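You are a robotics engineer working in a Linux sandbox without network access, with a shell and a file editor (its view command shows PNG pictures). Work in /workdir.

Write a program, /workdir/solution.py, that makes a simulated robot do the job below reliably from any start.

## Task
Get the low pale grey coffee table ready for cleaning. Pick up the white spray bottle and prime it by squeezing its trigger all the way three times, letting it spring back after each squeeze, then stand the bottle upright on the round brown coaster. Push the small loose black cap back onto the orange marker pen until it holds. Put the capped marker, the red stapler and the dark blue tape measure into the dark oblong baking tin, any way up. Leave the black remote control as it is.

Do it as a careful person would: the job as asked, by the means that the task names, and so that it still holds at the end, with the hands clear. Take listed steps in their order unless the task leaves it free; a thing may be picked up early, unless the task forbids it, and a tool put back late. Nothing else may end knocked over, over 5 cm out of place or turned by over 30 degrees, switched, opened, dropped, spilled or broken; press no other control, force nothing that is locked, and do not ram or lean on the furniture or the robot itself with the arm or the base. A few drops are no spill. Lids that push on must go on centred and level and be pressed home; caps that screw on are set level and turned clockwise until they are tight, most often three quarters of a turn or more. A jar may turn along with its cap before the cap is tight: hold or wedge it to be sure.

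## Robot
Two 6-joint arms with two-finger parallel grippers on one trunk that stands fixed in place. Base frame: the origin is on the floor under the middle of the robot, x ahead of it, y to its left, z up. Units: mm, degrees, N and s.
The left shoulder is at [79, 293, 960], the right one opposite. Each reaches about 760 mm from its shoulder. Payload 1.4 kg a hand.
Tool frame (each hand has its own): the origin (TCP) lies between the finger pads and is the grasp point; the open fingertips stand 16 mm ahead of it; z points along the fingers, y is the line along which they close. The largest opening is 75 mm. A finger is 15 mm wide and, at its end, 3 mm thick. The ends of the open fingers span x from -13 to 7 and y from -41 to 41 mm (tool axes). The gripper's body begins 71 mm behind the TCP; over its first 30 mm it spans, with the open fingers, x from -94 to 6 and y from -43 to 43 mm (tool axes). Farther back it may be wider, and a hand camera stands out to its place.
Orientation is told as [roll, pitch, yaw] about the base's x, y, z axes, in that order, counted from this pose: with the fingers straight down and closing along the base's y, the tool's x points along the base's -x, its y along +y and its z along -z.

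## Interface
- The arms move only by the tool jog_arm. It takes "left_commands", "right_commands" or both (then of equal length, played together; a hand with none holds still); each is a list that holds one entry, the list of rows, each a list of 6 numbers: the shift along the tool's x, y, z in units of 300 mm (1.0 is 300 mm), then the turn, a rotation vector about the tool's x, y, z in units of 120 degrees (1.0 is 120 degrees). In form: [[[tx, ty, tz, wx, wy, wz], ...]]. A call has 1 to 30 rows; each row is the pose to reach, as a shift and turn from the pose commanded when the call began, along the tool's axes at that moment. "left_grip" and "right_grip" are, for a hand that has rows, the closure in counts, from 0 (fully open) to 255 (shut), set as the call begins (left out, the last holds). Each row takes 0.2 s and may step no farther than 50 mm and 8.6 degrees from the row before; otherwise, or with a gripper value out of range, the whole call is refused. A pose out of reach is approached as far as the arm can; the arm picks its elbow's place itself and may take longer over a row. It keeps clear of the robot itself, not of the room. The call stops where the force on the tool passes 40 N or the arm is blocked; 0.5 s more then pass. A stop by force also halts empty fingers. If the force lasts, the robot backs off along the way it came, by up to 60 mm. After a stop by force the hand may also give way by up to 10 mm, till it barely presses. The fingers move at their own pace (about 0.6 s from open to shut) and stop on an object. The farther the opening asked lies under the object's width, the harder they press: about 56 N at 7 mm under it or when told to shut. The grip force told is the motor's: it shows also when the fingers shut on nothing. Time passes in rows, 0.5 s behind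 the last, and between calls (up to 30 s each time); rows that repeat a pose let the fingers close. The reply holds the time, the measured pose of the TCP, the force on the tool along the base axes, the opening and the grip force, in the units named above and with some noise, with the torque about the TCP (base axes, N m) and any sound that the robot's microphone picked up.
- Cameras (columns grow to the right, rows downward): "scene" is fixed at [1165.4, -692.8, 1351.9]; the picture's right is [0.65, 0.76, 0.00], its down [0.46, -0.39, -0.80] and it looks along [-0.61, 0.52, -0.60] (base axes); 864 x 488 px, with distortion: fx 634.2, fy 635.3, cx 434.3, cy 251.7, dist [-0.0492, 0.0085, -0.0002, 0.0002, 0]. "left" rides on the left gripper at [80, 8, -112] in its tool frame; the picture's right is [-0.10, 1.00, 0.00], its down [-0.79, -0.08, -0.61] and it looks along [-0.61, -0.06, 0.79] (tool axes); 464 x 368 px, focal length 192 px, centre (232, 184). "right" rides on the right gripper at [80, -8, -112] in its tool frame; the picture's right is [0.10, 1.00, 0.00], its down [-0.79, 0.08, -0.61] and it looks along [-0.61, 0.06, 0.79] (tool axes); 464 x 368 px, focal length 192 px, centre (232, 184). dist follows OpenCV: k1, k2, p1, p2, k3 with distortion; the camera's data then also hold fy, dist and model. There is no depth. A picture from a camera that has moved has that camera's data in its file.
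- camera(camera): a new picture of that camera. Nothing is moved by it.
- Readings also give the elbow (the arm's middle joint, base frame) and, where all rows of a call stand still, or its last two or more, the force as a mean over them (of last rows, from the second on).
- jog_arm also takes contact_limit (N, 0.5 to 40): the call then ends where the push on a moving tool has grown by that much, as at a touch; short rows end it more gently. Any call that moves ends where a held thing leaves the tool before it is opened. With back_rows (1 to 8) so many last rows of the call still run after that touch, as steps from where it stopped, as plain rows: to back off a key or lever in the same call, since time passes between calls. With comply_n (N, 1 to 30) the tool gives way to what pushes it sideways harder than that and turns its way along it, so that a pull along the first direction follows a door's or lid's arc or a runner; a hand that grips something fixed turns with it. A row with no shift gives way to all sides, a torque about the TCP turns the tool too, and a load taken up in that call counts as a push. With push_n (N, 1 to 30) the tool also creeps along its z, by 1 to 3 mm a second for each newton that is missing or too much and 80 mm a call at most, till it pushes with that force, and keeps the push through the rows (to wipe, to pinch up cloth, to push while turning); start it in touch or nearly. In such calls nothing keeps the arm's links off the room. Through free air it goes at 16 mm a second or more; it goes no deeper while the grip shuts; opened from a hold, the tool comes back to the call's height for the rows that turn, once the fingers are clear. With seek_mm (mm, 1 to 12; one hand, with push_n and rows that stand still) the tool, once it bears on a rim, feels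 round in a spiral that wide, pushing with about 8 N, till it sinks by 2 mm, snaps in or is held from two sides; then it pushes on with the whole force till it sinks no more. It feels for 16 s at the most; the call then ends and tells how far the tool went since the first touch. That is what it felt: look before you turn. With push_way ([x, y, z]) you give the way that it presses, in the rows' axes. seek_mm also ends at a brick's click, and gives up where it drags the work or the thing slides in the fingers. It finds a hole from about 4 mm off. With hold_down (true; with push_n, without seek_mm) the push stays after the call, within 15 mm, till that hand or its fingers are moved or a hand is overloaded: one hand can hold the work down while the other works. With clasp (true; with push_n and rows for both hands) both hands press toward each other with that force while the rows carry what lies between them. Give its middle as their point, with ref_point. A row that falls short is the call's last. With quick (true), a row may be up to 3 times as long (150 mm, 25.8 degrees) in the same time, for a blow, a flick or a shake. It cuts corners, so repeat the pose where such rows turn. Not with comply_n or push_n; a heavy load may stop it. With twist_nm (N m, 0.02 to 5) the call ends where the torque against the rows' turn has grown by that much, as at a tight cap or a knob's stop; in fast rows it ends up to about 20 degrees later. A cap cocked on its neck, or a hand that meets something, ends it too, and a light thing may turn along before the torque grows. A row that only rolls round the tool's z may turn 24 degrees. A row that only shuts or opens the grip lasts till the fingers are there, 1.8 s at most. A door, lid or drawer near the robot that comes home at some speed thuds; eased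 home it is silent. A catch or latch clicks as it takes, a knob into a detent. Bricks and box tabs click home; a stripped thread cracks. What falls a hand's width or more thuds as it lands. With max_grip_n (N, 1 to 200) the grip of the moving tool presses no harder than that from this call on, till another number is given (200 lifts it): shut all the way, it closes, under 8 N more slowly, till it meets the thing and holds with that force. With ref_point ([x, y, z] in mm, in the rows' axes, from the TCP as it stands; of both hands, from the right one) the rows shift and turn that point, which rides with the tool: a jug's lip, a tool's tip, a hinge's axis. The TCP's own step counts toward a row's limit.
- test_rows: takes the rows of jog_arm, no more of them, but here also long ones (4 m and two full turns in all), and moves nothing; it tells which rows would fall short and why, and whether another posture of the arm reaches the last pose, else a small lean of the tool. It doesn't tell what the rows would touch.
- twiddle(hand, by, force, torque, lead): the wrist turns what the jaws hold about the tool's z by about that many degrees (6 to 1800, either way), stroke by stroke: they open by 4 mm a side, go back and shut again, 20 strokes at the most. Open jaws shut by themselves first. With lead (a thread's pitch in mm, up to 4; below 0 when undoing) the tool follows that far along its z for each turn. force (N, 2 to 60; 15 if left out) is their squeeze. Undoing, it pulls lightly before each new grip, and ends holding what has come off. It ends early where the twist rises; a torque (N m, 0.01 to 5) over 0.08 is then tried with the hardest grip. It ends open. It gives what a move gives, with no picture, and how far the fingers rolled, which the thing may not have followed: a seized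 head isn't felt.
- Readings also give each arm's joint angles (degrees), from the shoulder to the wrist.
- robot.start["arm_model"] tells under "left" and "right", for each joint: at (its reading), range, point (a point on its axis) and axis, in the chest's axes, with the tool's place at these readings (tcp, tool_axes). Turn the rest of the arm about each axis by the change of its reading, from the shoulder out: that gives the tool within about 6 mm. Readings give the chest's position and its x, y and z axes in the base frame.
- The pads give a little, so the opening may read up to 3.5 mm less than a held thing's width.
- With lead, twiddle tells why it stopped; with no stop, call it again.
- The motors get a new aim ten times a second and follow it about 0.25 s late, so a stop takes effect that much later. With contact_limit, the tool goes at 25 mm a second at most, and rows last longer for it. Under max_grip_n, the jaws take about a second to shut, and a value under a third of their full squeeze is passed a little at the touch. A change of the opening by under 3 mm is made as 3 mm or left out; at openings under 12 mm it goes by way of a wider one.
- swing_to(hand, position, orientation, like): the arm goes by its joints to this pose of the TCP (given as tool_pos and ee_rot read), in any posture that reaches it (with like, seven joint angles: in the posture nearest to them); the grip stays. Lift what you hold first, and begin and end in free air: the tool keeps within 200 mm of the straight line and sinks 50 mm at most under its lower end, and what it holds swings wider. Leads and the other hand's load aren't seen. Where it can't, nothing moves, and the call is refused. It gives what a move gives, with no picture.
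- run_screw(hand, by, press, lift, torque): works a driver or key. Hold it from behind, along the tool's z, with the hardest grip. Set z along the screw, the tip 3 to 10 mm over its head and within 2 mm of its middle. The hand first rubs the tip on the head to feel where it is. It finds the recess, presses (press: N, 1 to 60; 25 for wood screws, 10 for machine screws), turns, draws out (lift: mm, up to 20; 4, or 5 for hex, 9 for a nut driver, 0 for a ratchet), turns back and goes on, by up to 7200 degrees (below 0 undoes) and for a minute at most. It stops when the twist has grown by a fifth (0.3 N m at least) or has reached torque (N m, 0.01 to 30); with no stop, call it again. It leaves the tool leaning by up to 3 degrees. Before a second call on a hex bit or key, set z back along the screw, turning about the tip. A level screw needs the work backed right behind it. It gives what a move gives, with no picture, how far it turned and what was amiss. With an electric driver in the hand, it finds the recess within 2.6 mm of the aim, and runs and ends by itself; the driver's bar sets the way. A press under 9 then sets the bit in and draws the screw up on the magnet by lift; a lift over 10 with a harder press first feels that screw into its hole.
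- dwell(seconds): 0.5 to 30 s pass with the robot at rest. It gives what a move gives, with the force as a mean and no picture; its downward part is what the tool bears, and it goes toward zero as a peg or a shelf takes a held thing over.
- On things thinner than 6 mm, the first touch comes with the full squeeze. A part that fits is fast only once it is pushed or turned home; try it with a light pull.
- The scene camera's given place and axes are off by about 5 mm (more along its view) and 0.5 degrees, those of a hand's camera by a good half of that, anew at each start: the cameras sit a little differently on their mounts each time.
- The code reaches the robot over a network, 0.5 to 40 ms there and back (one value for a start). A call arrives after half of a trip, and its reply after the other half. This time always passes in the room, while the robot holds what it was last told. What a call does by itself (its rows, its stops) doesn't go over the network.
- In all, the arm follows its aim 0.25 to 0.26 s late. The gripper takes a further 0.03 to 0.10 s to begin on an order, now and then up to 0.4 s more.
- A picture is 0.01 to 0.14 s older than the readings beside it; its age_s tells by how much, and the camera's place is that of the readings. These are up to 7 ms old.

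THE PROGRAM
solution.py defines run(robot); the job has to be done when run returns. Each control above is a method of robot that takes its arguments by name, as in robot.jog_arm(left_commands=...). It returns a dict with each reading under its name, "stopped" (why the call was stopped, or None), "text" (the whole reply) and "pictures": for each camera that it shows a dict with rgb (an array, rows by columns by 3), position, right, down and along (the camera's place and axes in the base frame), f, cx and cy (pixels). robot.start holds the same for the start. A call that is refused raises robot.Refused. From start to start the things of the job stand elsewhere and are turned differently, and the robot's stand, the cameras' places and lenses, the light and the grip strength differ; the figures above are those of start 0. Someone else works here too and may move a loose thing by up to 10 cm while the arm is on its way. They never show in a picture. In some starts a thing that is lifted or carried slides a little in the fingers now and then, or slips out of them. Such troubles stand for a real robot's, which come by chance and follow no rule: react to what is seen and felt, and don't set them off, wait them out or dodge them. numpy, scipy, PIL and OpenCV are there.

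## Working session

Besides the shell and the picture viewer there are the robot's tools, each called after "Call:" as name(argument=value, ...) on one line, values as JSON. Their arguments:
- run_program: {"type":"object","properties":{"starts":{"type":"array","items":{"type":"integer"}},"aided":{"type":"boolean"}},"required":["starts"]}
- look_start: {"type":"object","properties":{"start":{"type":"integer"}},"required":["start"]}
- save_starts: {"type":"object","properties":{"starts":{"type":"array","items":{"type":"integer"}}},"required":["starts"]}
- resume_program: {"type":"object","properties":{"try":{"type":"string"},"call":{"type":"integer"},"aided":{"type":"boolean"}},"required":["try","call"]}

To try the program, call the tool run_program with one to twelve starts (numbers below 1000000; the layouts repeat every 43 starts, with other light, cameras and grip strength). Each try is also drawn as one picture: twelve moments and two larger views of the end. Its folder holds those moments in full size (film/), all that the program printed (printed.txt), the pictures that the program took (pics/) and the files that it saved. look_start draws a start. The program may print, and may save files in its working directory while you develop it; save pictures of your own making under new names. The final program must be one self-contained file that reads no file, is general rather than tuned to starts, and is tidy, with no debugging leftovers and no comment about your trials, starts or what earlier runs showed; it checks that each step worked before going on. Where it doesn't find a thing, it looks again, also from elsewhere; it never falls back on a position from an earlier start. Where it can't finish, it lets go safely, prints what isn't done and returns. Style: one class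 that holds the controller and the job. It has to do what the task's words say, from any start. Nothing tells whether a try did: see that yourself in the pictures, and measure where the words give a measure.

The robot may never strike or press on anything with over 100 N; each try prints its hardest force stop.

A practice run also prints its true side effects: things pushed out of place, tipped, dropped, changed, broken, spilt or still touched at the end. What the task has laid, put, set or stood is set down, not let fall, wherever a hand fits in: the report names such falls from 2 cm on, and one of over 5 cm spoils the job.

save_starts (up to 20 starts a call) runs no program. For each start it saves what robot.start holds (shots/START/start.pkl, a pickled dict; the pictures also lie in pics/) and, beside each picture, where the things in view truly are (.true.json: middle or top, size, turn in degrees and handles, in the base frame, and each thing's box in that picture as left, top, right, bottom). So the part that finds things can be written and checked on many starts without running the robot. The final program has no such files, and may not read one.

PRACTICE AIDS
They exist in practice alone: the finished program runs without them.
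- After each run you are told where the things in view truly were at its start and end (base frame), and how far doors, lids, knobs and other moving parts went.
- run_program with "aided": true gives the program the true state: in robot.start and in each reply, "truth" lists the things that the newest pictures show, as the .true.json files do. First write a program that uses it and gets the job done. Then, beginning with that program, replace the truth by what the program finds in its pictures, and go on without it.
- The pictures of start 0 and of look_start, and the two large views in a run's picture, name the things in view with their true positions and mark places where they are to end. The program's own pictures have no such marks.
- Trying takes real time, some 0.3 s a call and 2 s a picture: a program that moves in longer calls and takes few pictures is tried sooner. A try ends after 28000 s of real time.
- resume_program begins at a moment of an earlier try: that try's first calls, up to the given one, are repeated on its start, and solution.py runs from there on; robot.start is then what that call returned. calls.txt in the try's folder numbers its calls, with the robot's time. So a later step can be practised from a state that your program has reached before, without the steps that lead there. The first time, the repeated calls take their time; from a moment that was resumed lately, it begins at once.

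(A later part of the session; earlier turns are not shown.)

```bash
cd /workdir && cat src/e_belief.py
```

```text
PLAIN_THINGS = ("bottle", "stapler", "pen", "coaster", "tin")
FAINT_THINGS = ("tape", "remote", "cap")
SURE_ENOUGH = {"cap": 0.82, "tin": 0.68}
SURVEY = [(330, 350, 0, 0, 0), (440, 280, -10, 12, 0), (400, 150, -50, 8, -40),
          (310, 130, -30, -5, 30)]
CHEST = shift(z=960)
MIDDLE = np.array([360, 0])
STAND_OFF, RELEASE = 75, 14
ATTEMPTS = 10
FIRST_PUSH, MOST_PUSH = 3, 30  # N
ENTERED = 3.5  # how far short of home the cap reads, at most, once the pen's nose is in
SLACK = 0.25
DOUBTS = {"trunk": [0.5, 1.2, 2.2, 10, 10, 6], ("scene", "mount"): [0.5, 0.5, 0.5, 5, 5, 9]}
for _hand in SIDE:
    DOUBTS[_hand, "offset"] = [2.5] * 6
    DOUBTS[_hand, "slack"] = [SLACK] * 6
    DOUBTS[_hand, "mount"] = [0.25, 0.25, 0.25, 3, 3, 5]


def tool_reading(reply, hand):
    pose = shift(*reply[hand + "_tool_pos"])
    pose[:3, :3] = Rotation.from_euler("xyz", reply[hand + "_ee_rot"], degrees=True).as_matrix()
    return pose @ FINGERS_DOWN


def joint_reading(reply, hand):
    angles, sign = reply[hand + "_joint angles"], -SIDE[hand]
    return np.array([sign * angles[0], angles[1], angles[3], angles[4],
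                     sign * (angles[5] - 90), sign * angles[6]])


def cheapest(options, judge, most, enough=12):
    """The cheapest of the options (cost, details), once a judge has added to their costs.

    The judge sees so many at the most, and none after enough of them passed.
    With none to be judged they count as they are. The cost is infinite if none will do.
    """
    options = sorted(options, key=lambda option: option[0])
    best = options[0] if options and not most else (np.inf, None, None)
    for cost, *details in options[:most]:
        if cost + 0.05 >= best[0] or not enough:
            break
        cost += judge(*details)
        enough -= cost < np.inf
        best = min(best, (cost, *details), key=lambda option: option[0])
    return best


def any_grip(*_):
    """The purpose that every hand and grip serves."""
    return 0


class Job:
    """The controller of the two arms, and the job that it does with them."""

    def __init__(self, robot):
        self.robot = robot
        self.reply = robot.start
        self.slot = {key: slice(6 * i, 6 * i + 6) for i, key in enumerate([*DOUBTS, *SHAPES])}
        self.prior = np.diag(np.r_[np.ravel(list(DOUBTS.values())), np.zeros(6 * len(SHAPES))] ** 2)
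        self.error, self.spread = np.zeros(len(self.prior)), self.prior.copy()
        self.things, self.packed, self.field = {}, {}, None
        self.squeezes, self.corner, self.troubles, self.heard = 0, None, [], ""
        self.random = np.random.default_rng(0)
        self.mounts = {}
        for camera, picture in robot.start["pictures"].items():
            carrier = tool_reading(robot.start, camera) if camera in SIDE else np.eye(4)
            self.mounts[camera] = inverse(carrier) @ make_view(camera, picture).given
        self.arms = {hand: SimpleNamespace(
            command=tool_reading(robot.start, hand), adrift=True, way=np.zeros(6),
            sag=np.zeros(6), held=None, width=0, rest=0, mishaps=[]) for hand in SIDE}

    # Where everything is. One Kalman filter holds the errors of the robot's
    # readings and the places of the things, on the table or in a hand.

    def joints(self, hand):
        return joint_reading(self.reply, hand)

    def opening(self, hand):
        return self.reply[hand + "_width"]

    def trunk(self):
        return CHEST @ from_twist(self.error[self.slot["trunk"]]) @ inverse(CHEST)

    def bias(self, hand):
        return self.error[self.slot[hand, "offset"]] + self.error[self.slot[hand, "slack"]]

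    def links(self, hand, joints=None):
        """Where the links and the tool truly are at given joint readings."""
        joints = self.joints(hand) if joints is None else joints
        return self.trunk() @ np.array(link_poses(hand, joints + self.bias(hand)))

    def tool(self, hand):
        """The true pose of a hand; for anything else, the frame of the room."""
        return self.links(hand)[6] if hand in SIDE else np.eye(4)

    def eye(self, camera):
        twist = self.error[self.slot[camera, "mount"]]
        return self.tool(camera) @ self.mounts[camera] @ from_twist(twist)

    def pose(self, name):
        return self.tool(self.things[name].holder) @ self.things[name].pose

    def rates(self, hand, body):
        """How a body that rides on a hand moves with each unknown."""
        rates = np.zeros((6, len(self.error)))
        if hand in SIDE:
            joints = np.array([lever(link, body)[:, axis]
                               for link, (_, axis) in zip(self.links(hand), LINKS)]).T
            rates[:, self.slot[hand, "offset"]] = rates[:, self.slot[hand, "slack"]] = joints
            rates[:, self.slot["trunk"]] = lever(CHEST, body)
        return rates

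    def note(self, reply):
        """Takes in new readings. The farther an arm went, the less its old slack tells."""
        for hand in SIDE:
            went = abs(joint_reading(reply, hand) - self.joints(hand)).sum()
            keep, slot = np.exp(-went / 80) * (1 - 0.08 * ramp(went, 0.3, 2)), self.slot[hand, "slack"]
            self.error[slot] *= keep
            self.spread[slot] *= keep
            self.spread[:, slot] *= keep
            self.spread[slot, slot] += (1 - keep**2) * SLACK**2 * np.eye(6)
        self.reply = reply
        self.heard += "".join(line for line in reply["text"].splitlines() if line.startswith("heard"))

    def register(self, name, pose, spread, holder=None):
        """Starts afresh with a thing's pose, in the room or in a hand."""
        slot = self.slot[name]
        self.spread[slot] = self.spread[:, slot] = 0
        self.spread[slot, slot] = spread
        handled = holder is not None or (name in self.things and self.things[name].handled)
        self.things[name] = SimpleNamespace(pose=pose, holder=holder, sightings=0, handled=handled,
                                            lost=False)

    def correct(self, rates, weight, pull):
        gain = self.spread @ rates.T @ np.linalg.inv(
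            np.eye(len(pull)) + weight @ rates @ self.spread @ rates.T)
        self.error += gain @ pull
        self.spread -= gain @ weight @ rates @ self.spread
        self.spread = (self.spread + self.spread.T) / 2
        for name, thing in self.things.items():
            thing.pose = thing.pose @ from_twist(self.error[self.slot[name]])
            self.error[self.slot[name]] = 0

    def clear_view(self, view, name):
        """The pixels where nothing else that is known gets in the way of a thing."""
        back = inverse(self.eye(view.camera))
        covers, neighbours = [(placed(back, TRUNK)[0], 10)], []
        for hand in SIDE:
            parts = arm_shape(back @ self.links(hand), self.opening(hand))
            if hand == view.camera:
                covers += [(part, 0.7) for part in [parts[4], *parts[-6:]]]
            elif name in self.things and self.things[name].holder == hand:
                covers += [(part, 1) for part in parts[-6::3]]
                neighbours += [(part, 4) for part in parts[:-6] + parts[-5:-3] + parts[-2:]]
            else:
                covers += [(part, 10) for part in parts[:-6]] + [(part, 3) for part in parts[-6:]]
        poses = {other: self.pose(other) for other in self.things if other != name}
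        poses.update({other: self.pose("tin") @ pose for other, pose in self.packed.items()})
        for other, pose in poses.items():
            (covers if other == "pen" else neighbours).extend(
                (part, 1.5) for part in placed(back @ pose, SHAPES[other]))
        # What lies behind a thing matters only if the thing has no strong colour.
        faint = main_part(name).colour in ("dark", "brown")
        depth = (back @ self.pose(name))[2, 3] if name in self.things and not faint else np.inf
        covers += [(part, margin) for part, margin in neighbours if part.centre[2] < depth]
        clear = clear_of(view, covers)
        if view.camera in SIDE:
            clear[290:] = False
        return clear

    def match(self, view, name, shape=None):
        """Fits a known thing to a picture: True if it is there, False if it is
        plainly not, None if the picture doesn't tell."""
        thing, pose, eye = self.things[name], self.pose(name), self.eye(view.camera)
        rates = self.rates(thing.holder, pose) - self.rates(view.camera, pose)
        rates[:, self.slot[name]] += np.eye(6)
        rates[:, self.slot[view.camera, "mount"]] -= lever(eye, pose)
        fit = fit_shape(view, shape or SHAPES[name], inverse(eye) @ pose,
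                        rates @ self.spread @ rates.T, self.clear_view(view, name), name)
        LOG('match', view.camera, name, fit and (round(fit.quality,2), round(fit.shown,2), round(fit.surprise,1)))  #DEV
        if not fit or fit.shown < (0.12 if name == "cap" and thing.holder else 0.3):
            return None
        if fit.quality > 0.8 - 0.25 * fit.shown and fit.surprise < 20:
            self.correct(rates, fit.weight, fit.pull)
            thing.sightings, thing.lost = thing.sightings + 1, False
            return True
        return False if fit.shown > 0.6 and (fit.quality < 0.45 or fit.surprise > 20) else None

    def match_fingers(self, view):
        """Learns from a hand's own fingers how its camera sits."""
        eye, tool = self.eye(view.camera), self.tool(view.camera)
        rates = np.zeros((6, len(self.error)))
        rates[:, self.slot[view.camera, "mount"]] = -lever(eye, tool)
        fit = fit_shape(view, fingers(self.opening(view.camera)), inverse(eye) @ tool,
                        rates @ self.spread @ rates.T, clear_of(view, []))
        LOG('match', view.camera, 'fingers', fit and (round(fit.quality,2), round(fit.shown,2), round(fit.surprise,1)))  #DEV
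        if fit and fit.quality > 0.85 and fit.surprise < 20:
            self.correct(rates, fit.weight, fit.pull)

    def seek(self, view, name, within):
        """Searches a picture for a thing on the table, round where it last was."""
        known = self.things.get(name)
        rests = RESTS[name] if known and known.handled else RESTS[name][:1]
        near, within = (self.pose(name)[:2, 3], within) if known else (0, np.inf)
        score, pose = search(*self.sight(view, name), name, rests, near, within)
        LOG('seek', view.camera, name, round(score,2), None if pose is None else (pose[:3,3].round(), round(heading(pose[:2,0]+pose[:2,2]))))  #DEV
        if known and score > 0.5:
            pose = min(pose @ turn(Z, range(0, 360, SYMMETRY.get(name, 360))),
                       key=lambda twin: apart(twin, known.pose)[1])
            known.lost = known.lost and np.max(apart(pose, known.pose)) > 12
        if score < SURE_ENOUGH.get(name, 0.72):
            return False
        self.register(name, pose, on_table(name, pose, 12, 6))
        self.match(view, name)
        return True

    def sight(self, view, name):
        return view, self.eye(view.camera), self.clear_view(view, name)

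    def loosen(self, name):
        """Allows for a thing's having moved on the table, or slid in the fingers."""
        thing = self.things[name]
        if thing.holder:
            self.register(name, thing.pose, in_hand(thing.pose), thing.holder)
        else:
            pose = settled(name, thing.pose)
            self.register(name, pose, on_table(name, pose, 10, 5))

    def find_nib(self, view):
        """Turns the pen end for end if its outline fits a picture plainly better so."""
        _, eye, clear = self.sight(view, "pen")
        seen, flip = inverse(eye) @ self.pose("pen"), shift(z=-9) @ turn(X, 180)
        fit, flipped = (fit_shape(view, SHAPES["pen"], pose, np.diag([1.0, 1, 0, 1, 1, 6]), clear, "pen")
                        for pose in (seen, seen @ flip))
        if fit and flipped and flipped.quality > fit.quality + 0.11:
            LOG('nib flipped')  #DEV
            self.things["pen"].pose = self.things["pen"].pose @ flip
            self.loosen("pen")
            self.match(view, "pen")

    def study(self, view, within=180):
        """Updates every thing in a picture and returns the names of those seen.

        One that is plainly not at its place is sought within a distance of it.
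        """
        verdicts = dict.fromkeys(self.things)
        for _ in range(2):
            for name in SHAPES:
                if name in verdicts and not verdicts[name]:
                    verdicts[name] = self.match(view, name)
            if not any(verdicts.values()):
                break
        for name, verdict in verdicts.items():
            if verdict is False and within and not self.things[name].holder:
                self.things[name].lost = True
                verdicts[name] = self.seek(view, name, within)
        if verdicts.get("pen") and view.camera != OTHER.get(self.things["pen"].holder):
            self.find_nib(view)
        return {name for name, verdict in verdicts.items() if verdict}
```

```bash
cd /workdir && cat src/f_motion.py
```

```text
    # Moving the arms.

    def readings_for(self, hand, poses):
        """The joint readings at which a tool is truly at one or many poses."""
        return joints_for(hand, inverse(self.trunk()) @ poses) - self.bias(hand)

    def solve(self, hand, pose, excess=0):
        """The joint readings for a pose; None if it is out of reach."""
        joints = self.readings_for(hand, pose)
        return joints if np.all((LOWEST - excess <= joints) & (joints <= HIGHEST + excess)) else None

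    def solids(self, name, pose=None):
        pose = self.pose(name) if pose is None else pose
        return placed(pose, TIN_WALLS if name == "tin" else SHAPES[name])

    def obstacles(self, *without):
        """The trunk, and the arms and things but for those named and what they hold."""
        parts = list(TRUNK)
        for hand in SIDE.keys() - without:
            parts += arm_shape(self.links(hand), self.opening(hand))
        for name, thing in self.things.items():
            if name not in without and thing.holder not in without:
                parts += self.solids(name)
        for name, pose in self.packed.items():
            parts += self.solids(name, self.pose("tin") @ pose)
        return parts

    def load(self, hand):
        """The parts that a hand carries, in its own axes."""
        return [part for name, thing in self.things.items() if thing.holder == hand
                for part in self.solids(name, thing.pose)]

    def room(self, hand, joints, opening, obstacles, load=(), credit=8):
        """How far an arm and its load stay from the obstacles and the table.

        Fingers and load may go down to the table; they count as higher by a credit.
        """
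        links = self.links(hand, joints)
        arm, load = arm_shape(links, opening)[1:], placed(links[6], load)
        heights = np.array([part.points[:, 2].min() - TABLE for part in arm + load])
        heights[len(arm) - 6:] += credit
        return min(gap(arm + load, obstacles), heights.min())

    def leeway(self, aims):
        """How far apart the robot's controller takes the arms to be at commanded joints."""
        shapes = {hand: arm_shape(link_poses(hand, aims[hand] if hand in aims else self.aim(hand)),
                                  self.opening(hand)) for hand in SIDE}
        return min(gap(*shapes.values()), *(gap(shapes[hand][1:], TRUNK) for hand in aims))

    def mishap(self, hand, what, joints=None):
        """Returns the error for a mishap, and has later plans avoid the arm's posture."""
        self.arms[hand].mishaps.append(self.joints(hand) if joints is None else joints)
        return RuntimeError(what)

    def aim(self, hand):
        return joints_for(hand, self.arms[hand].command)

    def send(self, commands, **options):
        """Plays lists of commanded poses, one for each moving hand; returns any stop."""
        rows = {}
        for hand, poses in commands.items():
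            back = inverse(self.arms[hand].command)
            twists = np.array([to_twist(back @ pose) for pose in poses])
            rows[hand + "_commands"] = [np.c_[twists[:, 3:] / 300, twists[:, :3] / 120].tolist()]
        if max(np.abs(row).max() for row in rows.values()) > 0.03:
            verdict = self.robot.test_rows(**rows)["text"]
            if "would fall short" in verdict:
                LOG(verdict[:600])  #DEV
                raise self.mishap(hand, "the arm can't follow its path", joints_for(hand, poses[-1]))
        self.note(self.robot.jog_arm(**rows, **options))
        stopped = self.reply["stopped"] or ("out of reach" in self.reply["text"] and "out of reach")
        for hand, poses in commands.items():
            arm = self.arms[hand]
            arm.command = tool_reading(self.reply, hand) if stopped else poses[-1]
            arm.adrift = arm.adrift or bool(stopped)
        if stopped: LOG('STOP', stopped, [l for l in self.reply['text'].split('\n') if 'reach' in l])  #DEV
        self.check_holds()
        return stopped

    def drive(self, hand, path, pace, **options):
        """Takes an arm along a path of joint readings, pace mm a row; returns any stop.

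        The command leads the path by the joints' friction, by the load and by
        the sag that was left after the last move.
        """
        arm, aims = self.arms[hand], []
        middle = carry(self.things[arm.held].pose, 80 * Z * (arm.held == "bottle")) if arm.held else 0 * Z
        for before, joints in zip(path, path[1:]):
            arm.way = np.where(abs(joints - before) > 0.08, np.sign(joints - before), arm.way)
            links = self.links(hand, joints)
            weight = WEIGHTS.get(arm.held, 0) * Z
            bearing = yielding(links, carry(links[6], middle), weight)
            aims.append(joints + arm.sag + bearing + friction(links) * arm.way)
        poses = paced([arm.command] + [tool_at(hand, aim) for aim in aims], pace)
        poses.append(poses[-1])
        turned = sum(angle for _, angle in map(apart, poses, poses[1:]))
        for chunk in np.array_split(poses, int(max(len(poses) / 30.5, turned / 130)) + 1):
            stopped = self.send({hand: chunk}, **options)
            if stopped:
                arm.way = np.zeros(6)
                return stopped
        print(json.dumps([hand,arm.held,*[x.tolist() for x in (path[0],path[-1],aims[-1],self.joints(hand),arm.way,yielding(links, carry(links[6], middle), Z))],self.reply['t']]),file=open('drive.txt','a'))  #DEV
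        arm.sag = np.clip(arm.sag + path[-1] - self.joints(hand), -MOST_SAG, MOST_SAG)
        return None

    def line(self, hand, goal, pace=20, **options):
        """Takes a tool straight to a pose; returns any stop."""
        path = [self.solve(hand, pose, 3) for pose in between(self.tool(hand), goal, 10)]
        if any(joints is None for joints in path):
            raise self.mishap(hand, "a pose is out of reach")
        return self.drive(hand, [self.joints(hand)] + path, pace, **options)

    def glide(self, hand, goal, pace=20, within=np.inf):
        """Takes a tool straight through free air, and corrects it till it is near enough."""
        for _ in range(4):
            stopped = self.line(hand, goal, pace)
            distance, angle = apart(self.tool(hand), goal)
            LOG('glide', hand, round(distance,1), round(angle,1))  #DEV
            if stopped or (distance < within and angle < within / 2):
                break
        if stopped or distance > within + 6 + WEIGHTS.get(self.arms[hand].held, 0):
            raise self.mishap(hand, "the arm met something")

    def relax(self, hand):
        """Commands an arm to where it is, so that it neither bears nor presses."""
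        arm = self.arms[hand]
        arm.sag = arm.way = np.zeros(6)
        self.send({hand: paced([arm.command, tool_at(hand, self.joints(hand))], 15)[-30:]})

    def route(self, hand, goal, margin):
        """A path of joint readings that keeps a margin from everything, or None.

        Near its ends the path may be as close to things as the ends are.
        """
        start, obstacles, load = self.joints(hand), self.obstacles(hand), self.load(hand)
        level = self.arms[hand].held == "bottle" and all(
            (self.links(hand, joints)[6] @ self.things["bottle"].pose)[2, 2] > 0.95 for joints in (start, goal))

        def room(joints):
            if level and not self.stays_level(hand, joints):
                return -99
            return min(self.room(hand, joints, self.opening(hand), obstacles, load),
                       self.leeway({hand: joints}) + 15)

        ends = [(joints, room(joints)) for joints in (start, goal)]

        def spare(joints):
            return room(joints) - min(
                margin, *(free - 4 + margin / 160 * travel(end, joints) for end, free in ends))

        @functools.cache
        def is_free(i, j):
            a, b, along = stops[i], stops[j], 10
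            while along < travel(a, b):
                free = spare(a + (b - a) * along / travel(a, b))
                if free < 0:
                    return False
                along += 8 + free
            return True

        stops = [self.solve(hand, pose) for end in (start, goal) for way in (40, 90, 160)
                 for tool in [self.links(hand, end)[6]]
                 for pose in (shift(z=way) @ tool, tool @ shift(z=-way))]
        for centre in [start, goal, (start + goal) / 2, parked(hand)] * 9:
            stops.append(np.clip(centre + self.random.normal([0, -15, 5, 0, 0, 0], 18), LOWEST, HIGHEST))
        stops = [self.levelled(hand, stop) if level else stop for stop in stops if stop is not None]
        stops = [start, goal] + [stop for stop in stops if stop is not None and spare(stop) > 0]
        queue, reached = [(0, (0,))], set()
        while queue:
            cost, way = heapq.heappop(queue)
            if way[-1] in reached or (way[1:] and not is_free(*way[-2:])):
                continue
            if way[-1] == 1:
                return [start] + [joints for i, j in zip(way, way[1:]) for joints in np.linspace(
                    stops[i], stops[j], int(travel(stops[i], stops[j]) / 15) + 2)[1:]]
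            reached.add(way[-1])
            here = stops[way[-1]]
            for i, stop in enumerate(stops):
                detour = travel(here, stop) + travel(stop, goal) - travel(here, goal)
                heapq.heappush(queue, (cost + detour + 25 * (i != 1), (*way, i)))
        return None

    def stays_level(self, hand, joints):
        """Whether a hand at these joint readings leans much as it does now."""
        return self.links(hand, joints)[6][2, :3] @ self.tool(hand)[2, :3] > np.cos(20 * RAD)

    def levelled(self, hand, joints):
        """Joint readings near given ones at which the held thing is upright."""
        pose, grip = self.links(hand, joints)[6], self.hold(hand).pose
        thing = pose @ inverse(grip)
        upright = turn(Z, heading(thing[:2, 0])) @ grip
        return self.solve(hand, shift(*pose[:3, 3] - upright[:3, 3]) @ upright)

    def move(self, hand, goal):
        """Takes an arm through free air to a pose, or to given joint readings."""
        arm = self.arms[hand]
        goal = self.solve(hand, goal, 2) if goal.ndim == 2 else goal
        if goal is None:
            raise RuntimeError("a pose is out of reach")
        if arm.adrift and self.room(hand, self.joints(hand), self.opening(hand),
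                                    self.obstacles(hand), self.load(hand)) > 20:
            self.anchor(hand)
        path = self.route(hand, goal, 28) or self.route(hand, goal, 20) or self.route(hand, goal, 10)
        if not path:
            raise self.mishap(hand, "no free path", goal)
        if self.drive(hand, path, 28 if arm.held else 42):
            raise RuntimeError("the arm met something")

    def anchor(self, hand):
        """Makes the robot's commanded pose, vague after a stop, the one on record."""
        arm = self.arms[hand]
        angles = Rotation.from_matrix((arm.command @ FINGERS_DOWN)[:3, :3]).as_euler("xyz", degrees=True)
        try:
            self.note(self.robot.swing_to(
                hand=hand, position=arm.command[:3, 3].tolist(), orientation=angles.tolist(),
                like=list(self.reply[hand + "_joint angles"])))
            arm.adrift = False
        except self.robot.Refused as refusal:
            LOG('anchor refused', refusal)  #DEV
            arm.adrift = True

    def park(self, hand):
        if travel(self.joints(hand), parked(hand)) > 60:
            self.move(hand, parked(hand))

    def outlying(self, places):
        """How far places (x, y) are outside the field where things may be laid."""
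        return np.maximum((places @ self.field[:, :2].T + self.field[:, 2]).max(axis=1), 0)

    def make_way(self, hand, goal, margin=60):
        """Takes an arm out of the other's way to given joint readings. A load stays over the table."""
        if not self.arms[hand].held or goal is None:
            return self.park(hand)
        other, tool, load = OTHER[hand], self.tool(hand), self.load(hand)
        obstacles = self.obstacles(hand)
        swept = [part for joints in np.linspace(self.joints(other), goal, 4)
                 for part in arm_shape(self.links(other, joints), 75)]
        places = box(range(280, 560, 40), range(-480, 481, 40), (TABLE + 110, TABLE + 190, TABLE + 290))
        poses = np.array([shift(*place - tool[:3, 3]) @ spun(tool, spin)
                          for place in places for spin in (-60, -30, 0, 30, 60)])
        postures = self.readings_for(hand, poses)
        costs = strain(hand, postures) + self.outlying(poses[:, :2, 3]) / 30

        def judge(joints):
            parts = arm_shape(self.links(hand, joints), 14) + placed(self.links(hand, joints)[6], load)
            free = gap(parts, swept, margin) >= margin and self.room(hand, joints, 14, obstacles, load) > 35
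            return 0 if free else np.inf

        cost, joints = cheapest([(cost + travel(self.joints(hand), joints) / 300, joints)
                                 for cost, joints in zip(costs, postures) if cost < np.inf], judge, 1000, 1)[:2]
        return self.move(hand, joints if cost < np.inf else parked(hand))

    def set_grip(self, hand, opening, force=200):
        counts = int(np.clip(round(255 * (1 - opening / 75)), 0, 255))
        self.send({hand: [self.arms[hand].command] * 2}, max_grip_n=force, **{hand + "_grip": counts})

    def wait(self, seconds):
        self.note(self.robot.dwell(seconds=seconds))
        self.check_holds()

    def check_holds(self):
        """Raises if a thing has left the fingers; it is then sought under the hand."""
        for hand, arm in self.arms.items():
            if arm.held and self.opening(hand) < arm.width - 5:
                name = arm.held
                self.let_go(hand, 60)
                self.things[name].lost = True
                raise RuntimeError(f"the {name} slipped from the fingers")

    def let_go(self, hand, doubt):
        """Notes that what a hand held now rests on the table."""
        arm = self.arms[hand]
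        pose = settled(arm.held, self.pose(arm.held))
        if arm.held == "bottle" and np.linalg.norm((pose - self.pose("coaster"))[:2, 3]) < 30:
            pose = shift(z=6) @ pose
        self.register(arm.held, pose, on_table(arm.held, pose, doubt, doubt))
        arm.held, arm.sag = None, np.zeros(6)

    # Looking.

    def picture(self, camera):
        return make_view(camera, self.robot.camera(camera=camera)["pictures"][camera])

    def look(self, camera):
        """Takes a picture and returns the names of the things seen in it."""
        view = self.picture(camera)
        seen = self.study(view)
        SHOW(self, view)  #DEV
        return seen

    def survey(self):
        """Looks over the table with all cameras, to find the things and the robot's errors."""
        for hand in SIDE:
            self.anchor(hand)
            self.set_grip(hand, 75)
            self.glide(hand, shift(z=max(10, 830 - self.tool(hand)[2, 3])) @ self.tool(hand), 40)
            self.park(hand)
        shots = [(self.reply, self.picture("scene"))]
        for hand, side in SIDE.items():
            for x, y, yaw, tilt, roll in SURVEY:
                self.move(hand, aimed((x, y * side, 820), yaw * side, tilt, roll * side))
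                shots.append((self.reply, self.picture(hand)))
            self.park(hand)
        SAVE('shots', shots)  #DEV
        self.digest(shots)
        if len(self.things) < 4:
            raise RuntimeError("too few things show on the table")
        self.chart_table(shots)

    def chart_table(self, shots):
        """Notes the field where things may be laid: among the things, and on bare
        table between the arms, well away from its edges."""
        now, votes = self.reply, 0
        grid = np.stack(np.meshgrid(np.arange(100, 700, 10), np.arange(-400, 400, 10),
                                    [TABLE]), axis=-1)[:, :, 0]
        for self.reply, view in shots:
            seen = carry(inverse(self.eye(view.camera)), grid)
            pixels = np.clip(project(view, seen), -10, 2000)
            usable = look_up(view, self.clear_view(view, "tin")[None], 0, pixels) & (seen[..., 2] > 40)
            votes = votes + usable * (sample(view.pale, pixels) - 0.6)
        self.reply = now
        bare = grid[minimum_filter(votes, 17, mode="constant") > 0]
        SAVE('votes', votes)  #DEV
        self.field = ConvexHull([*bare[:, :2], *(self.pose(name)[:2, 3] for name in self.things)]).equations

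    def digest(self, shots):
        """Goes over the survey's pictures three times, each time from better guesses."""
        now = self.reply
        for wanted in (PLAIN_THINGS, PLAIN_THINGS, ()):
            if not wanted:
                for name in PLAIN_THINGS + FAINT_THINGS:
                    self.elect(name, shots)
            self.spread += 0.1 * self.prior
            for name, thing in self.things.items():
                self.register(name, thing.pose, on_table(name, thing.pose, 6, 3))
            for reply, view in shots:
                self.note(reply)
                if view.camera in SIDE:
                    self.match_fingers(view)
                self.study(view, 0)
                for name in wanted:
                    if name not in self.things:
                        self.seek(view, name, np.inf)
                if not wanted: SHOW(self, view)  #DEV
            LOG('sightings', {n: t.sightings for n, t in self.things.items()})  #DEV
            if wanted:
                self.things = {name: thing for name, thing in self.things.items() if thing.sightings > 1}
        self.note(now)

    def elect(self, name, shots):
        """Of the poses that single pictures suggest for a thing, takes the best supported."""
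        poses, sights = [self.things.pop(name).pose] if name in self.things else [], []
        for self.reply, view in shots:
            sights.append(self.sight(view, name))
            score, pose = search(*sights[-1], name, RESTS[name][:1], 0, np.inf)
            if score > 0.62 and all(np.max(apart(pose, known)) > 8 for known in poses):
                poses.append(pose)
        slop = np.diag([0.5, 0.5, 0.5, 2, 2, 2])
        votes = [support(name, pose, on_table(name, pose, 3.5, 2) + slop, sights) for pose in poses]
        LOG('elect', name, [(round(v,2), *p[:2,3].round(), round(heading(p[:2,0]+p[:2,2]))) for v,p in zip(votes,poses)])  #DEV
        if max(votes, default=0) > 0.2:
            pose = poses[np.argmax(votes)]
            self.register(name, pose, on_table(name, pose, 6, 3))

    def viewpoints(self, hand, name):
        """Tool poses to look for a thing from: first on its last place, then on all the table."""
        poses = [aimed((x, y * SIDE[hand], 820), yaw * SIDE[hand], tilt, roll * SIDE[hand])
                 for x, y, yaw, tilt, roll in SURVEY]
        if name in self.things:
            place = self.pose(name)[:3, 3]
            yaw = heading(place - arm_base(hand))
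            near = [aimed(place, yaw + swing, tilt) @ shift(x=-50, z=-back)
                    for swing in (0, 35, -35) for back, tilt in ((170, 10), (200, 35), (330, 25))]
            near = [pose for pose in near if np.isfinite(self.reach(hand, pose)[0]) and self.room(
                hand, self.readings_for(hand, pose), 75, self.obstacles(hand)) > 45 and (
                name != "bottle" or pose[2, 3] > TABLE + 300)]
            poses = near[::2][:3] + poses
        return poses

    def find(self, name):
        """Looks for a thing that isn't where it was, from more and more places."""
        def shows(camera):
            view = self.picture(camera)
            found = name in self.study(view) or self.seek(view, name, np.inf)
            SHOW(self, view, 'find ' + name)  #DEV
            return found

        if name in self.things:
            self.wait(1.5)
        self.withdraw()
        if shows("scene"):
            return
        place = self.pose(name)[:3, 3] if name in self.things else np.zeros(3)
        for hand in sorted(SIDE, key=lambda hand: np.linalg.norm(place - arm_base(hand))):
            if not self.arms[hand].held:
                self.set_grip(hand, 75)
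                for pose in self.viewpoints(hand, name):
                    self.make_way(OTHER[hand], self.solve(hand, pose))
                    self.move(hand, pose)
                    if shows(hand):
                        return
                self.park(hand)
                if shows("scene"):
                    return
        raise RuntimeError(f"the {name} can't be found")

    def locate(self, *names):
        """Finds those of the named things whose place isn't known."""
        for name in names:
            if name not in self.things or self.things[name].lost:
                self.find(name)
```

```bash
cd /workdir && cat src/g_handling.py src/h_bottle.py
```

```text
    # Planning. A purpose is a function that tells what it costs to do a step with
    # a hand and a grip, after checking so many ways of doing it against the
    # obstacles (with 0, by reach alone). What can't be done costs infinitely much.

    def reach(self, hand, poses):
        """What it costs an arm to work at each of some poses, and to draw back or rise from it."""
        poses = np.reshape(poses, (-1, 4, 4))
        postures = [self.readings_for(hand, near)
                    for near in (poses, poses @ shift(z=-STAND_OFF), shift(z=25) @ poses)]
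        return 0.7 * sum(strain(hand, joints) for joints in postures) + self.distrust(hand, postures[0])

    def distrust(self, hand, postures):
        """A cost for postures near those in which an arm had a mishap."""
        return sum(2 * np.exp(-(np.nan_to_num(travel(postures, joints)) / 130) ** 2)
                   for joints in self.arms[hand].mishaps)

    def crowding(self, hand, pose, opening, obstacles, load=()):
        """What it costs to work at a pose as near to the obstacles as it is."""
        room = self.room(hand, self.readings_for(hand, pose), opening, obstacles, load, 16)
        if room > 0:
            back = self.readings_for(hand, pose @ shift(z=-STAND_OFF))
            room = min(room, self.room(hand, back, opening, obstacles, (), 16))
        return 4 * ramp(room, 16, 0) ** 2 if room > 0 else np.inf

    def taker(self, name, rest, purpose, *without):
        """A function that finds the best way (cost, hand, grip) to take a thing at a pose."""
        obstacles, known = self.obstacles(name, *SIDE, *without), {}

        def serves(hand, grip, most):
            key = hand, grip.pose.tobytes(), most
            if key not in known:
                known[key] = purpose(hand, grip, most)
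            return known[key]

        def best(pose, most=400):
            def judge(hand, grip):
                swept = [] if np.allclose(grip.pose, grip.entry) else self.solids(name, inverse(grip.pose))
                cost = self.crowding(hand, pose @ grip.entry, grip.opening, obstacles, swept)
                return cost + serves(hand, grip, 20) - serves(hand, grip, 0) if cost < np.inf else cost

            return cheapest([(cost + grip.cost + serves(hand, grip, 0), hand, grip)
                             for hand, arm in self.arms.items() if arm.held in (None, name)
                             for cost, grip in zip(self.reach(hand, pose @ entries), grips(name, rest))
                             if cost < np.inf and (grip.firm or purpose is any_grip)], judge, most)

        entries = np.reshape([grip.entry for grip in grips(name, rest)], (-1, 4, 4))
        return best

    def lays(self, hand, grip, name, costs, poses, most, *onto):
        """The cheapest of some poses to lay a thing at: the cost and the pose."""
        costs = costs + self.reach(hand, poses @ grip.pose)
        obstacles = most and self.obstacles(name, *SIDE, *onto)
        load = most and self.solids(name, inverse(grip.pose))
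        return cheapest(zip(costs, poses), lambda pose: self.crowding(
            hand, pose @ grip.pose, grip.width + RELEASE, obstacles, load), most, most // 5 + 1)[:2]

    def best_take(self, name, purpose, *without):
        """The best way (cost, hand, grip) to take a thing where it is, with some others gone."""
        pose = self.pose(name)
        return self.taker(name, way_of_resting(name, pose), purpose, *without)(pose)

    def spots(self, name, rest, kept_free):
        """Poses on the table where a thing has room."""
        others = self.obstacles(name, *SIDE) + list(kept_free)
        grid = box(np.arange(200, 720, 30), np.arange(-480, 481, 30), (0,))
        grid = grid[self.outlying(grid[:, :2]) < 10]
        poses = [shift(*place) @ turn(Z, yaw) @ RESTS[name][rest]
                 for place in grid for yaw in range(0, 1 if (name, rest) == ("cap", 0) else 360, 20)]
        poses = [poses[i] for i in self.random.permutation(len(poses))[:1200]]
        return np.array([pose for pose in poses if gap(self.solids(name, pose), others, 25) >= 25])

    def waypoint(self, hand, name, purpose, kept_free=()):
        """Where to lay a held thing so that a hand can take it for a purpose, or
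        failing that, well within reach."""
        grip, rest, here = self.hold(hand), self.arms[hand].rest, self.pose(name)[:2, 3]
        taker, spots = self.taker(name, rest, purpose), self.spots(name, rest, kept_free)
        costs = self.reach(hand, spots @ grip.pose) + np.linalg.norm(spots[:, :2, 3] - here, axis=1) / 200
        costs = [cost + taker(pose, 0)[0] if cost < np.inf else cost for cost, pose in zip(costs, spots)]
        cost, pose = cheapest(zip(costs, spots), lambda pose: (
            taker(pose, 20)[0] + self.lays(hand, grip, name, 0, pose[None], 1)[0]), 100)[:2]
        if cost == np.inf:
            costs = np.linalg.norm(spots[:, :2, 3] - MIDDLE, axis=1) / 40
            cost, pose = self.lays(hand, grip, name, costs, spots, 60)
        if cost == np.inf:
            raise RuntimeError(f"no free place for the {name}")
        return pose

    # Taking and laying down.

    def hold(self, hand):
        """The grip that a hand has on its load."""
        arm = self.arms[hand]
        return Grip(inverse(self.things[arm.held].pose), None, arm.width, 0, 0, True)

    def confirm(self, camera, name):
        """Looks at a thing; raises unless it and its neighbours are about where they were."""
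        before = {other: self.pose(other) for other, thing in self.things.items() if not thing.lost}
        if name not in self.look(camera) or any(self.things[other].lost for other in before):
            self.look("scene")
        if self.things[name].lost:
            raise RuntimeError(f"the {name} was not where it had been")
        for other, pose in before.items():
            distance, angle = apart(pose, self.pose(other))
            near = apart(self.pose(name), self.pose(other))[0] < 250
            if (distance > 25 and near) or (other == name and angle > 15):
                self.wait(2.5)
                self.look(camera)
                raise RuntimeError(f"the {other} has been moved")

    def check_way(self, hand, pose, opening, *without):
        """Raises if something has got in the way of a tool at a pose."""
        joints = self.solve(hand, pose, 3)
        if joints is None or self.room(hand, joints, opening, self.obstacles(hand, *without),
                                       self.load(hand), 16) < -2.5:
            raise RuntimeError("the hand has no room")

    def check_load(self, hand):
        """Looks how a thing now sits in a hand; it may have pivoted a long way."""
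        name = self.arms[hand].held
        self.loosen(name)
        views = [self.picture(camera) for camera in ("scene", hand)]
        if not any([name in self.study(view) for view in views]):
            sights = [self.sight(view, name) for view in views]
            vote, held = max(((support(name, self.tool(hand) @ held, in_hand(held), sights), held)
                              for held in turn(Y, range(-90, 91, 9)) @ self.things[name].pose),
                             key=lambda entry: entry[0])
            LOG('pivot', name, round(vote,2), apart(held, self.things[name].pose))  #DEV
            if vote > 0.2:
                self.register(name, held, in_hand(held), hand)
                for view in views:
                    self.study(view)
        for view in views: SHOW(self, view)  #DEV

    def grasp(self, name, hand, grip):
        """Closes a hand on a thing, after looking at it twice on the way in."""
        arm = self.arms[hand]
        self.make_way(OTHER[hand], self.solve(hand, self.pose(name) @ grip.entry))
        self.set_grip(hand, grip.opening)
        self.move(hand, self.pose(name) @ grip.entry @ shift(z=-STAND_OFF))
        self.loosen(name)
        for back, pace, within in ((38, 12, 3), (18, 8, 1.8)):
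            self.confirm(hand, name)
            self.check_way(hand, self.pose(name) @ grip.entry, grip.opening, name)
            self.glide(hand, self.pose(name) @ grip.entry @ shift(z=-back), pace, within)
        self.line(hand, self.pose(name) @ grip.entry, 5)
        held = inverse(self.tool(hand)) @ self.pose(name) @ grip.entry @ inverse(grip.pose)
        LOG('take', name, hand, 'off', to_twist(held @ grip.pose), 'grip', to_twist(grip.pose).round())  #DEV
        if apart(held, inverse(grip.pose))[0] > 7:
            raise self.mishap(hand, f"the fingers didn't get round the {name}")
        self.things[name].handled = True
        self.set_grip(hand, 0)
        LOG('width', self.opening(hand), grip.width, self.reply[hand+'_grip_force'])  #DEV
        if abs(self.opening(hand) + 1 - grip.width) > 5:
            self.set_grip(hand, grip.opening)
            raise self.mishap(hand, f"the fingers missed the {name}")
        held = shift(y=-(held @ grip.pose)[1, 3]) @ held
        arm.held, arm.width, arm.rest = name, self.opening(hand), way_of_resting(name, self.pose(name))
        self.register(name, held, in_hand(held), hand)

    def take(self, name, hand, grip):
        self.grasp(name, hand, grip)
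        self.glide(hand, shift(z=25) @ self.tool(hand), 8, 10)
        self.look(hand)

    def lay(self, hand, target, base=None):
        """Sets a held thing down at a pose, which is given in the axes of a base if there is one."""
        arm, name = self.arms[hand], self.arms[hand].held

        def above(height):
            frame = self.pose(base) if base else np.eye(4)
            return shift(z=height) @ frame @ target @ inverse(self.things[name].pose)

        self.make_way(OTHER[hand], self.solve(hand, above(0)))
        self.move(hand, above(85 if base == "tin" else 25))
        before = above(0)
        self.check_load(hand)
        if (base and self.things[base].lost) or apart(before, above(0))[0] > 25:
            raise RuntimeError(f"the {base or name} has moved")
        self.check_way(hand, above(0), arm.width + RELEASE, "coaster" if base == "coaster" else name)
        self.glide(hand, above(12), 10, 3)
        self.line(hand, above(-4), 4)
        LOG('lay', name, hand, 'off', to_twist(inverse(above(0)) @ self.tool(hand)))  #DEV
        if self.tool(hand)[2, 3] > above(18)[2, 3]:
            raise self.mishap(hand, f"the {name} met something on its way down")
        self.release(hand)

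    def release(self, hand):
        self.relax(hand)
        self.let_go(hand, 6)
        self.set_grip(hand, self.arms[hand].width + RELEASE)
        self.glide(hand, self.tool(hand) @ shift(z=-STAND_OFF), 12)

    def clear_beside(self, name):
        """Moves aside one of the job's loose things that keeps the hands from another."""
        for other in ("pen", "cap", "marker", "stapler", "tape"):
            if other != name and other in self.things and not self.things[other].holder:
                cost, hand, grip = self.best_take(name, any_grip, other)
                cost, *choice = self.best_take(other, any_grip) if cost < np.inf else (cost,)
                if cost < np.inf:
                    joints = self.readings_for(hand, self.pose(name) @ grip.entry)
                    kept_free = arm_shape(self.links(hand, joints), 75)
                    self.take(other, *choice)
                    return self.lay(choice[0], self.waypoint(choice[0], other, any_grip, kept_free))
        raise RuntimeError(f"no way to get hold of the {name}")

    def ready(self, name, purpose):
        """Shifts a thing on the table till a hand can take it for a purpose; returns hand and grip."""
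        for _ in range(5):
            holder = self.things[name].holder
            if holder:
                self.lay(holder, self.waypoint(holder, name, purpose))
                self.look(holder)
            cost, *choice = self.best_take(name, purpose)
            LOG('ready', name, round(cost,2))  #DEV
            if cost < np.inf:
                return choice
            cost, *choice = self.best_take(name, any_grip)
            if cost < np.inf:
                self.take(name, *choice)
            elif any(arm.held for arm in self.arms.values()):
                self.empty_hands()
            else:
                self.clear_beside(name)
        raise RuntimeError(f"no good way to hold the {name}")

    def empty_hands(self):
        """Lays whatever the hands hold on the table."""
        for hand, arm in self.arms.items():
            if arm.held:
                self.lay(hand, self.waypoint(hand, arm.held, any_grip))

    def sink_loads(self):
        """The last resort: lowers whatever the hands hold straight to the table, and lets go."""
        for hand, arm in self.arms.items():
            if arm.held:
                self.line(hand, shift(z=TABLE - 3 - lowest(self.solids(arm.held))) @ self.tool(hand), 5)
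                self.release(hand)

    def serves(self, name, purpose):
        """Whether a thing is held in a way that serves a purpose well enough."""
        holder = self.things[name].holder
        return holder and purpose(holder, self.hold(holder), 60) < 8

    def fetch(self, name, purpose):
        """Gets a thing into a hand in a way that serves a purpose; returns the hand."""
        if not self.serves(name, purpose):
            self.take(name, *self.ready(name, purpose))
        return self.things[name].holder
    # The bottle: one hand holds its head, the other pinches trigger and collar.

    def on_coaster(self, hand, grip, most):
        """The cost and the pose of standing the bottle on the coaster."""
        return self.lays(hand, grip, "bottle", 0, self.pose("coaster") @ shift(z=6) @ YAWS, most, "coaster")

    def raising(self, hand, grip, most):
        """The cost and the arm's path of raising the fallen bottle by its neck. The foot
        slides on the table, which bears most of the weight, and may swing round."""
        pose, obstacles = self.pose("bottle"), most and self.obstacles("bottle", "coaster", *SIDE)
        ahead, lifts = unit(pose[:3, 2] * [1, 1, 0]), np.linspace(0, 90, 19)
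        foot, load, options = shift(*pose[:2, 3], TABLE), self.solids("bottle", inverse(grip.pose)), []
        for drag, swing in itertools.product((60, 120, 180), range(-180, 181, 20)):
            poses = foot @ turn(Z, swing * ramp(lifts, 25, 90)) @ turn(np.cross(ahead, Z), lifts)
            poses[:, :3, 3] += np.outer(lifts / 90, drag * ahead) + np.outer(ramp(lifts, 70, 90), 12 * Z)
            path = self.readings_for(hand, poses @ inverse(foot) @ pose @ grip.pose)
            options.append((3 * strain(hand, path).mean() + abs(swing) / 90 + drag / 200, path))

        def judge(path):
            return max(0 if self.room(hand, path[i], grip.width, obstacles, load if i > 8 else (), 16) > 3
                       else np.inf for i in range(3, 19, 3))

        return cheapest(options, judge, most, 1)[:2]

    def right_bottle(self):
        """Finds the bottle and the coaster, and raises the bottle if it has fallen over."""
        self.locate("bottle", "coaster")
        if self.things["bottle"].holder or not way_of_resting("bottle", self.pose("bottle")):
            return
        cost, hand, grip = self.best_take("bottle", lambda *way: self.raising(*way)[0])
        LOG('raise', round(cost,2))  #DEV
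        if cost == np.inf:
            self.clear_beside("bottle")
            raise RuntimeError("the fallen bottle is hard to get at")
        self.park(OTHER[hand])
        self.grasp("bottle", hand, grip)
        cost, path = self.raising(hand, self.hold(hand), 40)
        if cost == np.inf or self.drive(hand, path, 8):
            self.release(hand)
            raise self.mishap(hand, "the bottle can't be raised")
        self.arms[hand].rest = 0
        self.check_load(hand)

    def squeezer(self):
        """A function that finds, for a hand and its grip, the best way to work the trigger:
        the cost, the bottle's pose, and the other hand's pose in the bottle's axes."""
        obstacles, here = self.obstacles("bottle", *SIDE), self.pose("bottle")[:3, 3]
        places = [place for place in box(range(330, 640, 30), range(-210, 211, 30), (TABLE + 50, TABLE + 105))
                  if gap([solid(None, ring(0, 56) + place, ring(270, 56) + place)], obstacles) > 25]
        poses = np.concatenate([shift(*place) @ YAWS for place in places] * len(PINCHES))
        pinches = np.repeat(PINCHES, len(poses) // len(PINCHES), axis=0)
        costs = np.linalg.norm((poses[:, :3, 3] - here) * [1, 1, 3], axis=1) / 300
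        costs = {hand: costs + self.outlying(poses[:, :2, 3]) / 40 + self.reach(OTHER[hand], poses @ pinches)
                 for hand in SIDE}

        def best(hand, grip, most):
            def judge(pose, pinch):
                other, joints = OTHER[hand], self.readings_for(hand, pose @ grip.pose)
                if min(self.leeway({hand: joints, other: self.readings_for(other, pose @ pinch @ shift(z=-back))})
                       for back in (0, STAND_OFF)) < 8:
                    return np.inf
                holder = arm_shape(self.links(hand, joints), grip.width)
                return (self.crowding(hand, pose @ grip.pose, grip.width, obstacles)
                        + self.crowding(other, pose @ pinch, 75, obstacles + holder))

            some = np.flatnonzero(costs[hand] < np.inf)
            sums = costs[hand][some] + self.reach(hand, poses[some] @ grip.pose)
            return cheapest([(sums[i], poses[some[i]], pinches[some[i]])
                             for i in np.argsort(sums)[:1 + 8 * most]], judge, 8 * most, most // 5 + 1)

        return best

    def squeeze(self, hand, pinch, force):
        """Pinches the trigger once and lets it spring back; returns whether it went all the way."""
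        self.loosen("bottle")
        self.confirm(hand, "bottle")
        self.glide(hand, self.pose("bottle") @ pinch, 8, 2)
        self.heard = ""
        self.set_grip(hand, 0, force)
        self.wait(0.8)
        home = "click" in self.heard or SQUEEZED - 7 < self.opening(hand) < SQUEEZED
        LOG('squeezed', self.opening(hand), home)  #DEV
        self.squeezes += home
        self.set_grip(hand, 75)
        self.wait(0.8)
        return home

    def prime_bottle(self):
        if self.squeezes >= 3:
            return
        self.right_bottle()
        squeezer = self.squeezer()
        hand = self.fetch("bottle", lambda hand, grip, most: np.inf if grip.pose[2, 3] < 235 else (
            squeezer(hand, grip, most)[0] / 2 + min(self.on_coaster(hand, grip, most)[0], 5)))
        other, (cost, pose, pinch) = OTHER[hand], self.squeezer()(hand, self.hold(hand), 80)
        LOG('squeeze plan', round(cost,2), pose is not None and pose[:3,3])  #DEV
        if cost == np.inf:
            raise RuntimeError("no place to work the trigger")
        self.park(other)
        self.set_grip(other, 75)
        self.move(hand, pose @ self.hold(hand).pose)
        self.check_load(hand)
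        self.glide(hand, pose @ self.hold(hand).pose, 10, 5)
        self.move(other, self.pose("bottle") @ pinch @ shift(z=-STAND_OFF))
        self.confirm(other, "bottle")
        self.glide(other, self.pose("bottle") @ pinch @ shift(z=-35), 8, 2)
        while self.squeezes < 3:
            if not (self.squeeze(other, pinch, PINCH_FORCE) or self.squeeze(other, pinch, 200)):
                raise self.mishap(other, "the trigger doesn't go all the way")
        self.glide(other, self.tool(other) @ shift(z=-STAND_OFF), 12)

    def bottle_stands(self):
        """Whether the bottle stands free, upright and on the middle of the coaster."""
        x, y = (inverse(self.pose("coaster")) @ self.pose("bottle"))[:2, 3]
        return not self.things["bottle"].holder and np.hypot(x, y) < 18 and self.pose("bottle")[2, 2] > 0.99

    def stand_bottle(self):
        self.right_bottle()
        if not self.bottle_stands():
            hand = self.fetch("bottle", lambda *way: self.on_coaster(*way)[0])
            self.park(OTHER[hand])
            self.check_load(hand)
            cost, pose = self.on_coaster(hand, self.hold(hand), 60)
            if cost == np.inf:
                raise RuntimeError("the coaster is out of reach")
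            self.lay(hand, inverse(self.pose("coaster")) @ pose, "coaster")
            self.confirm(hand, "bottle")
        if not self.bottle_stands():
            raise RuntimeError("the bottle isn't on the coaster")
```

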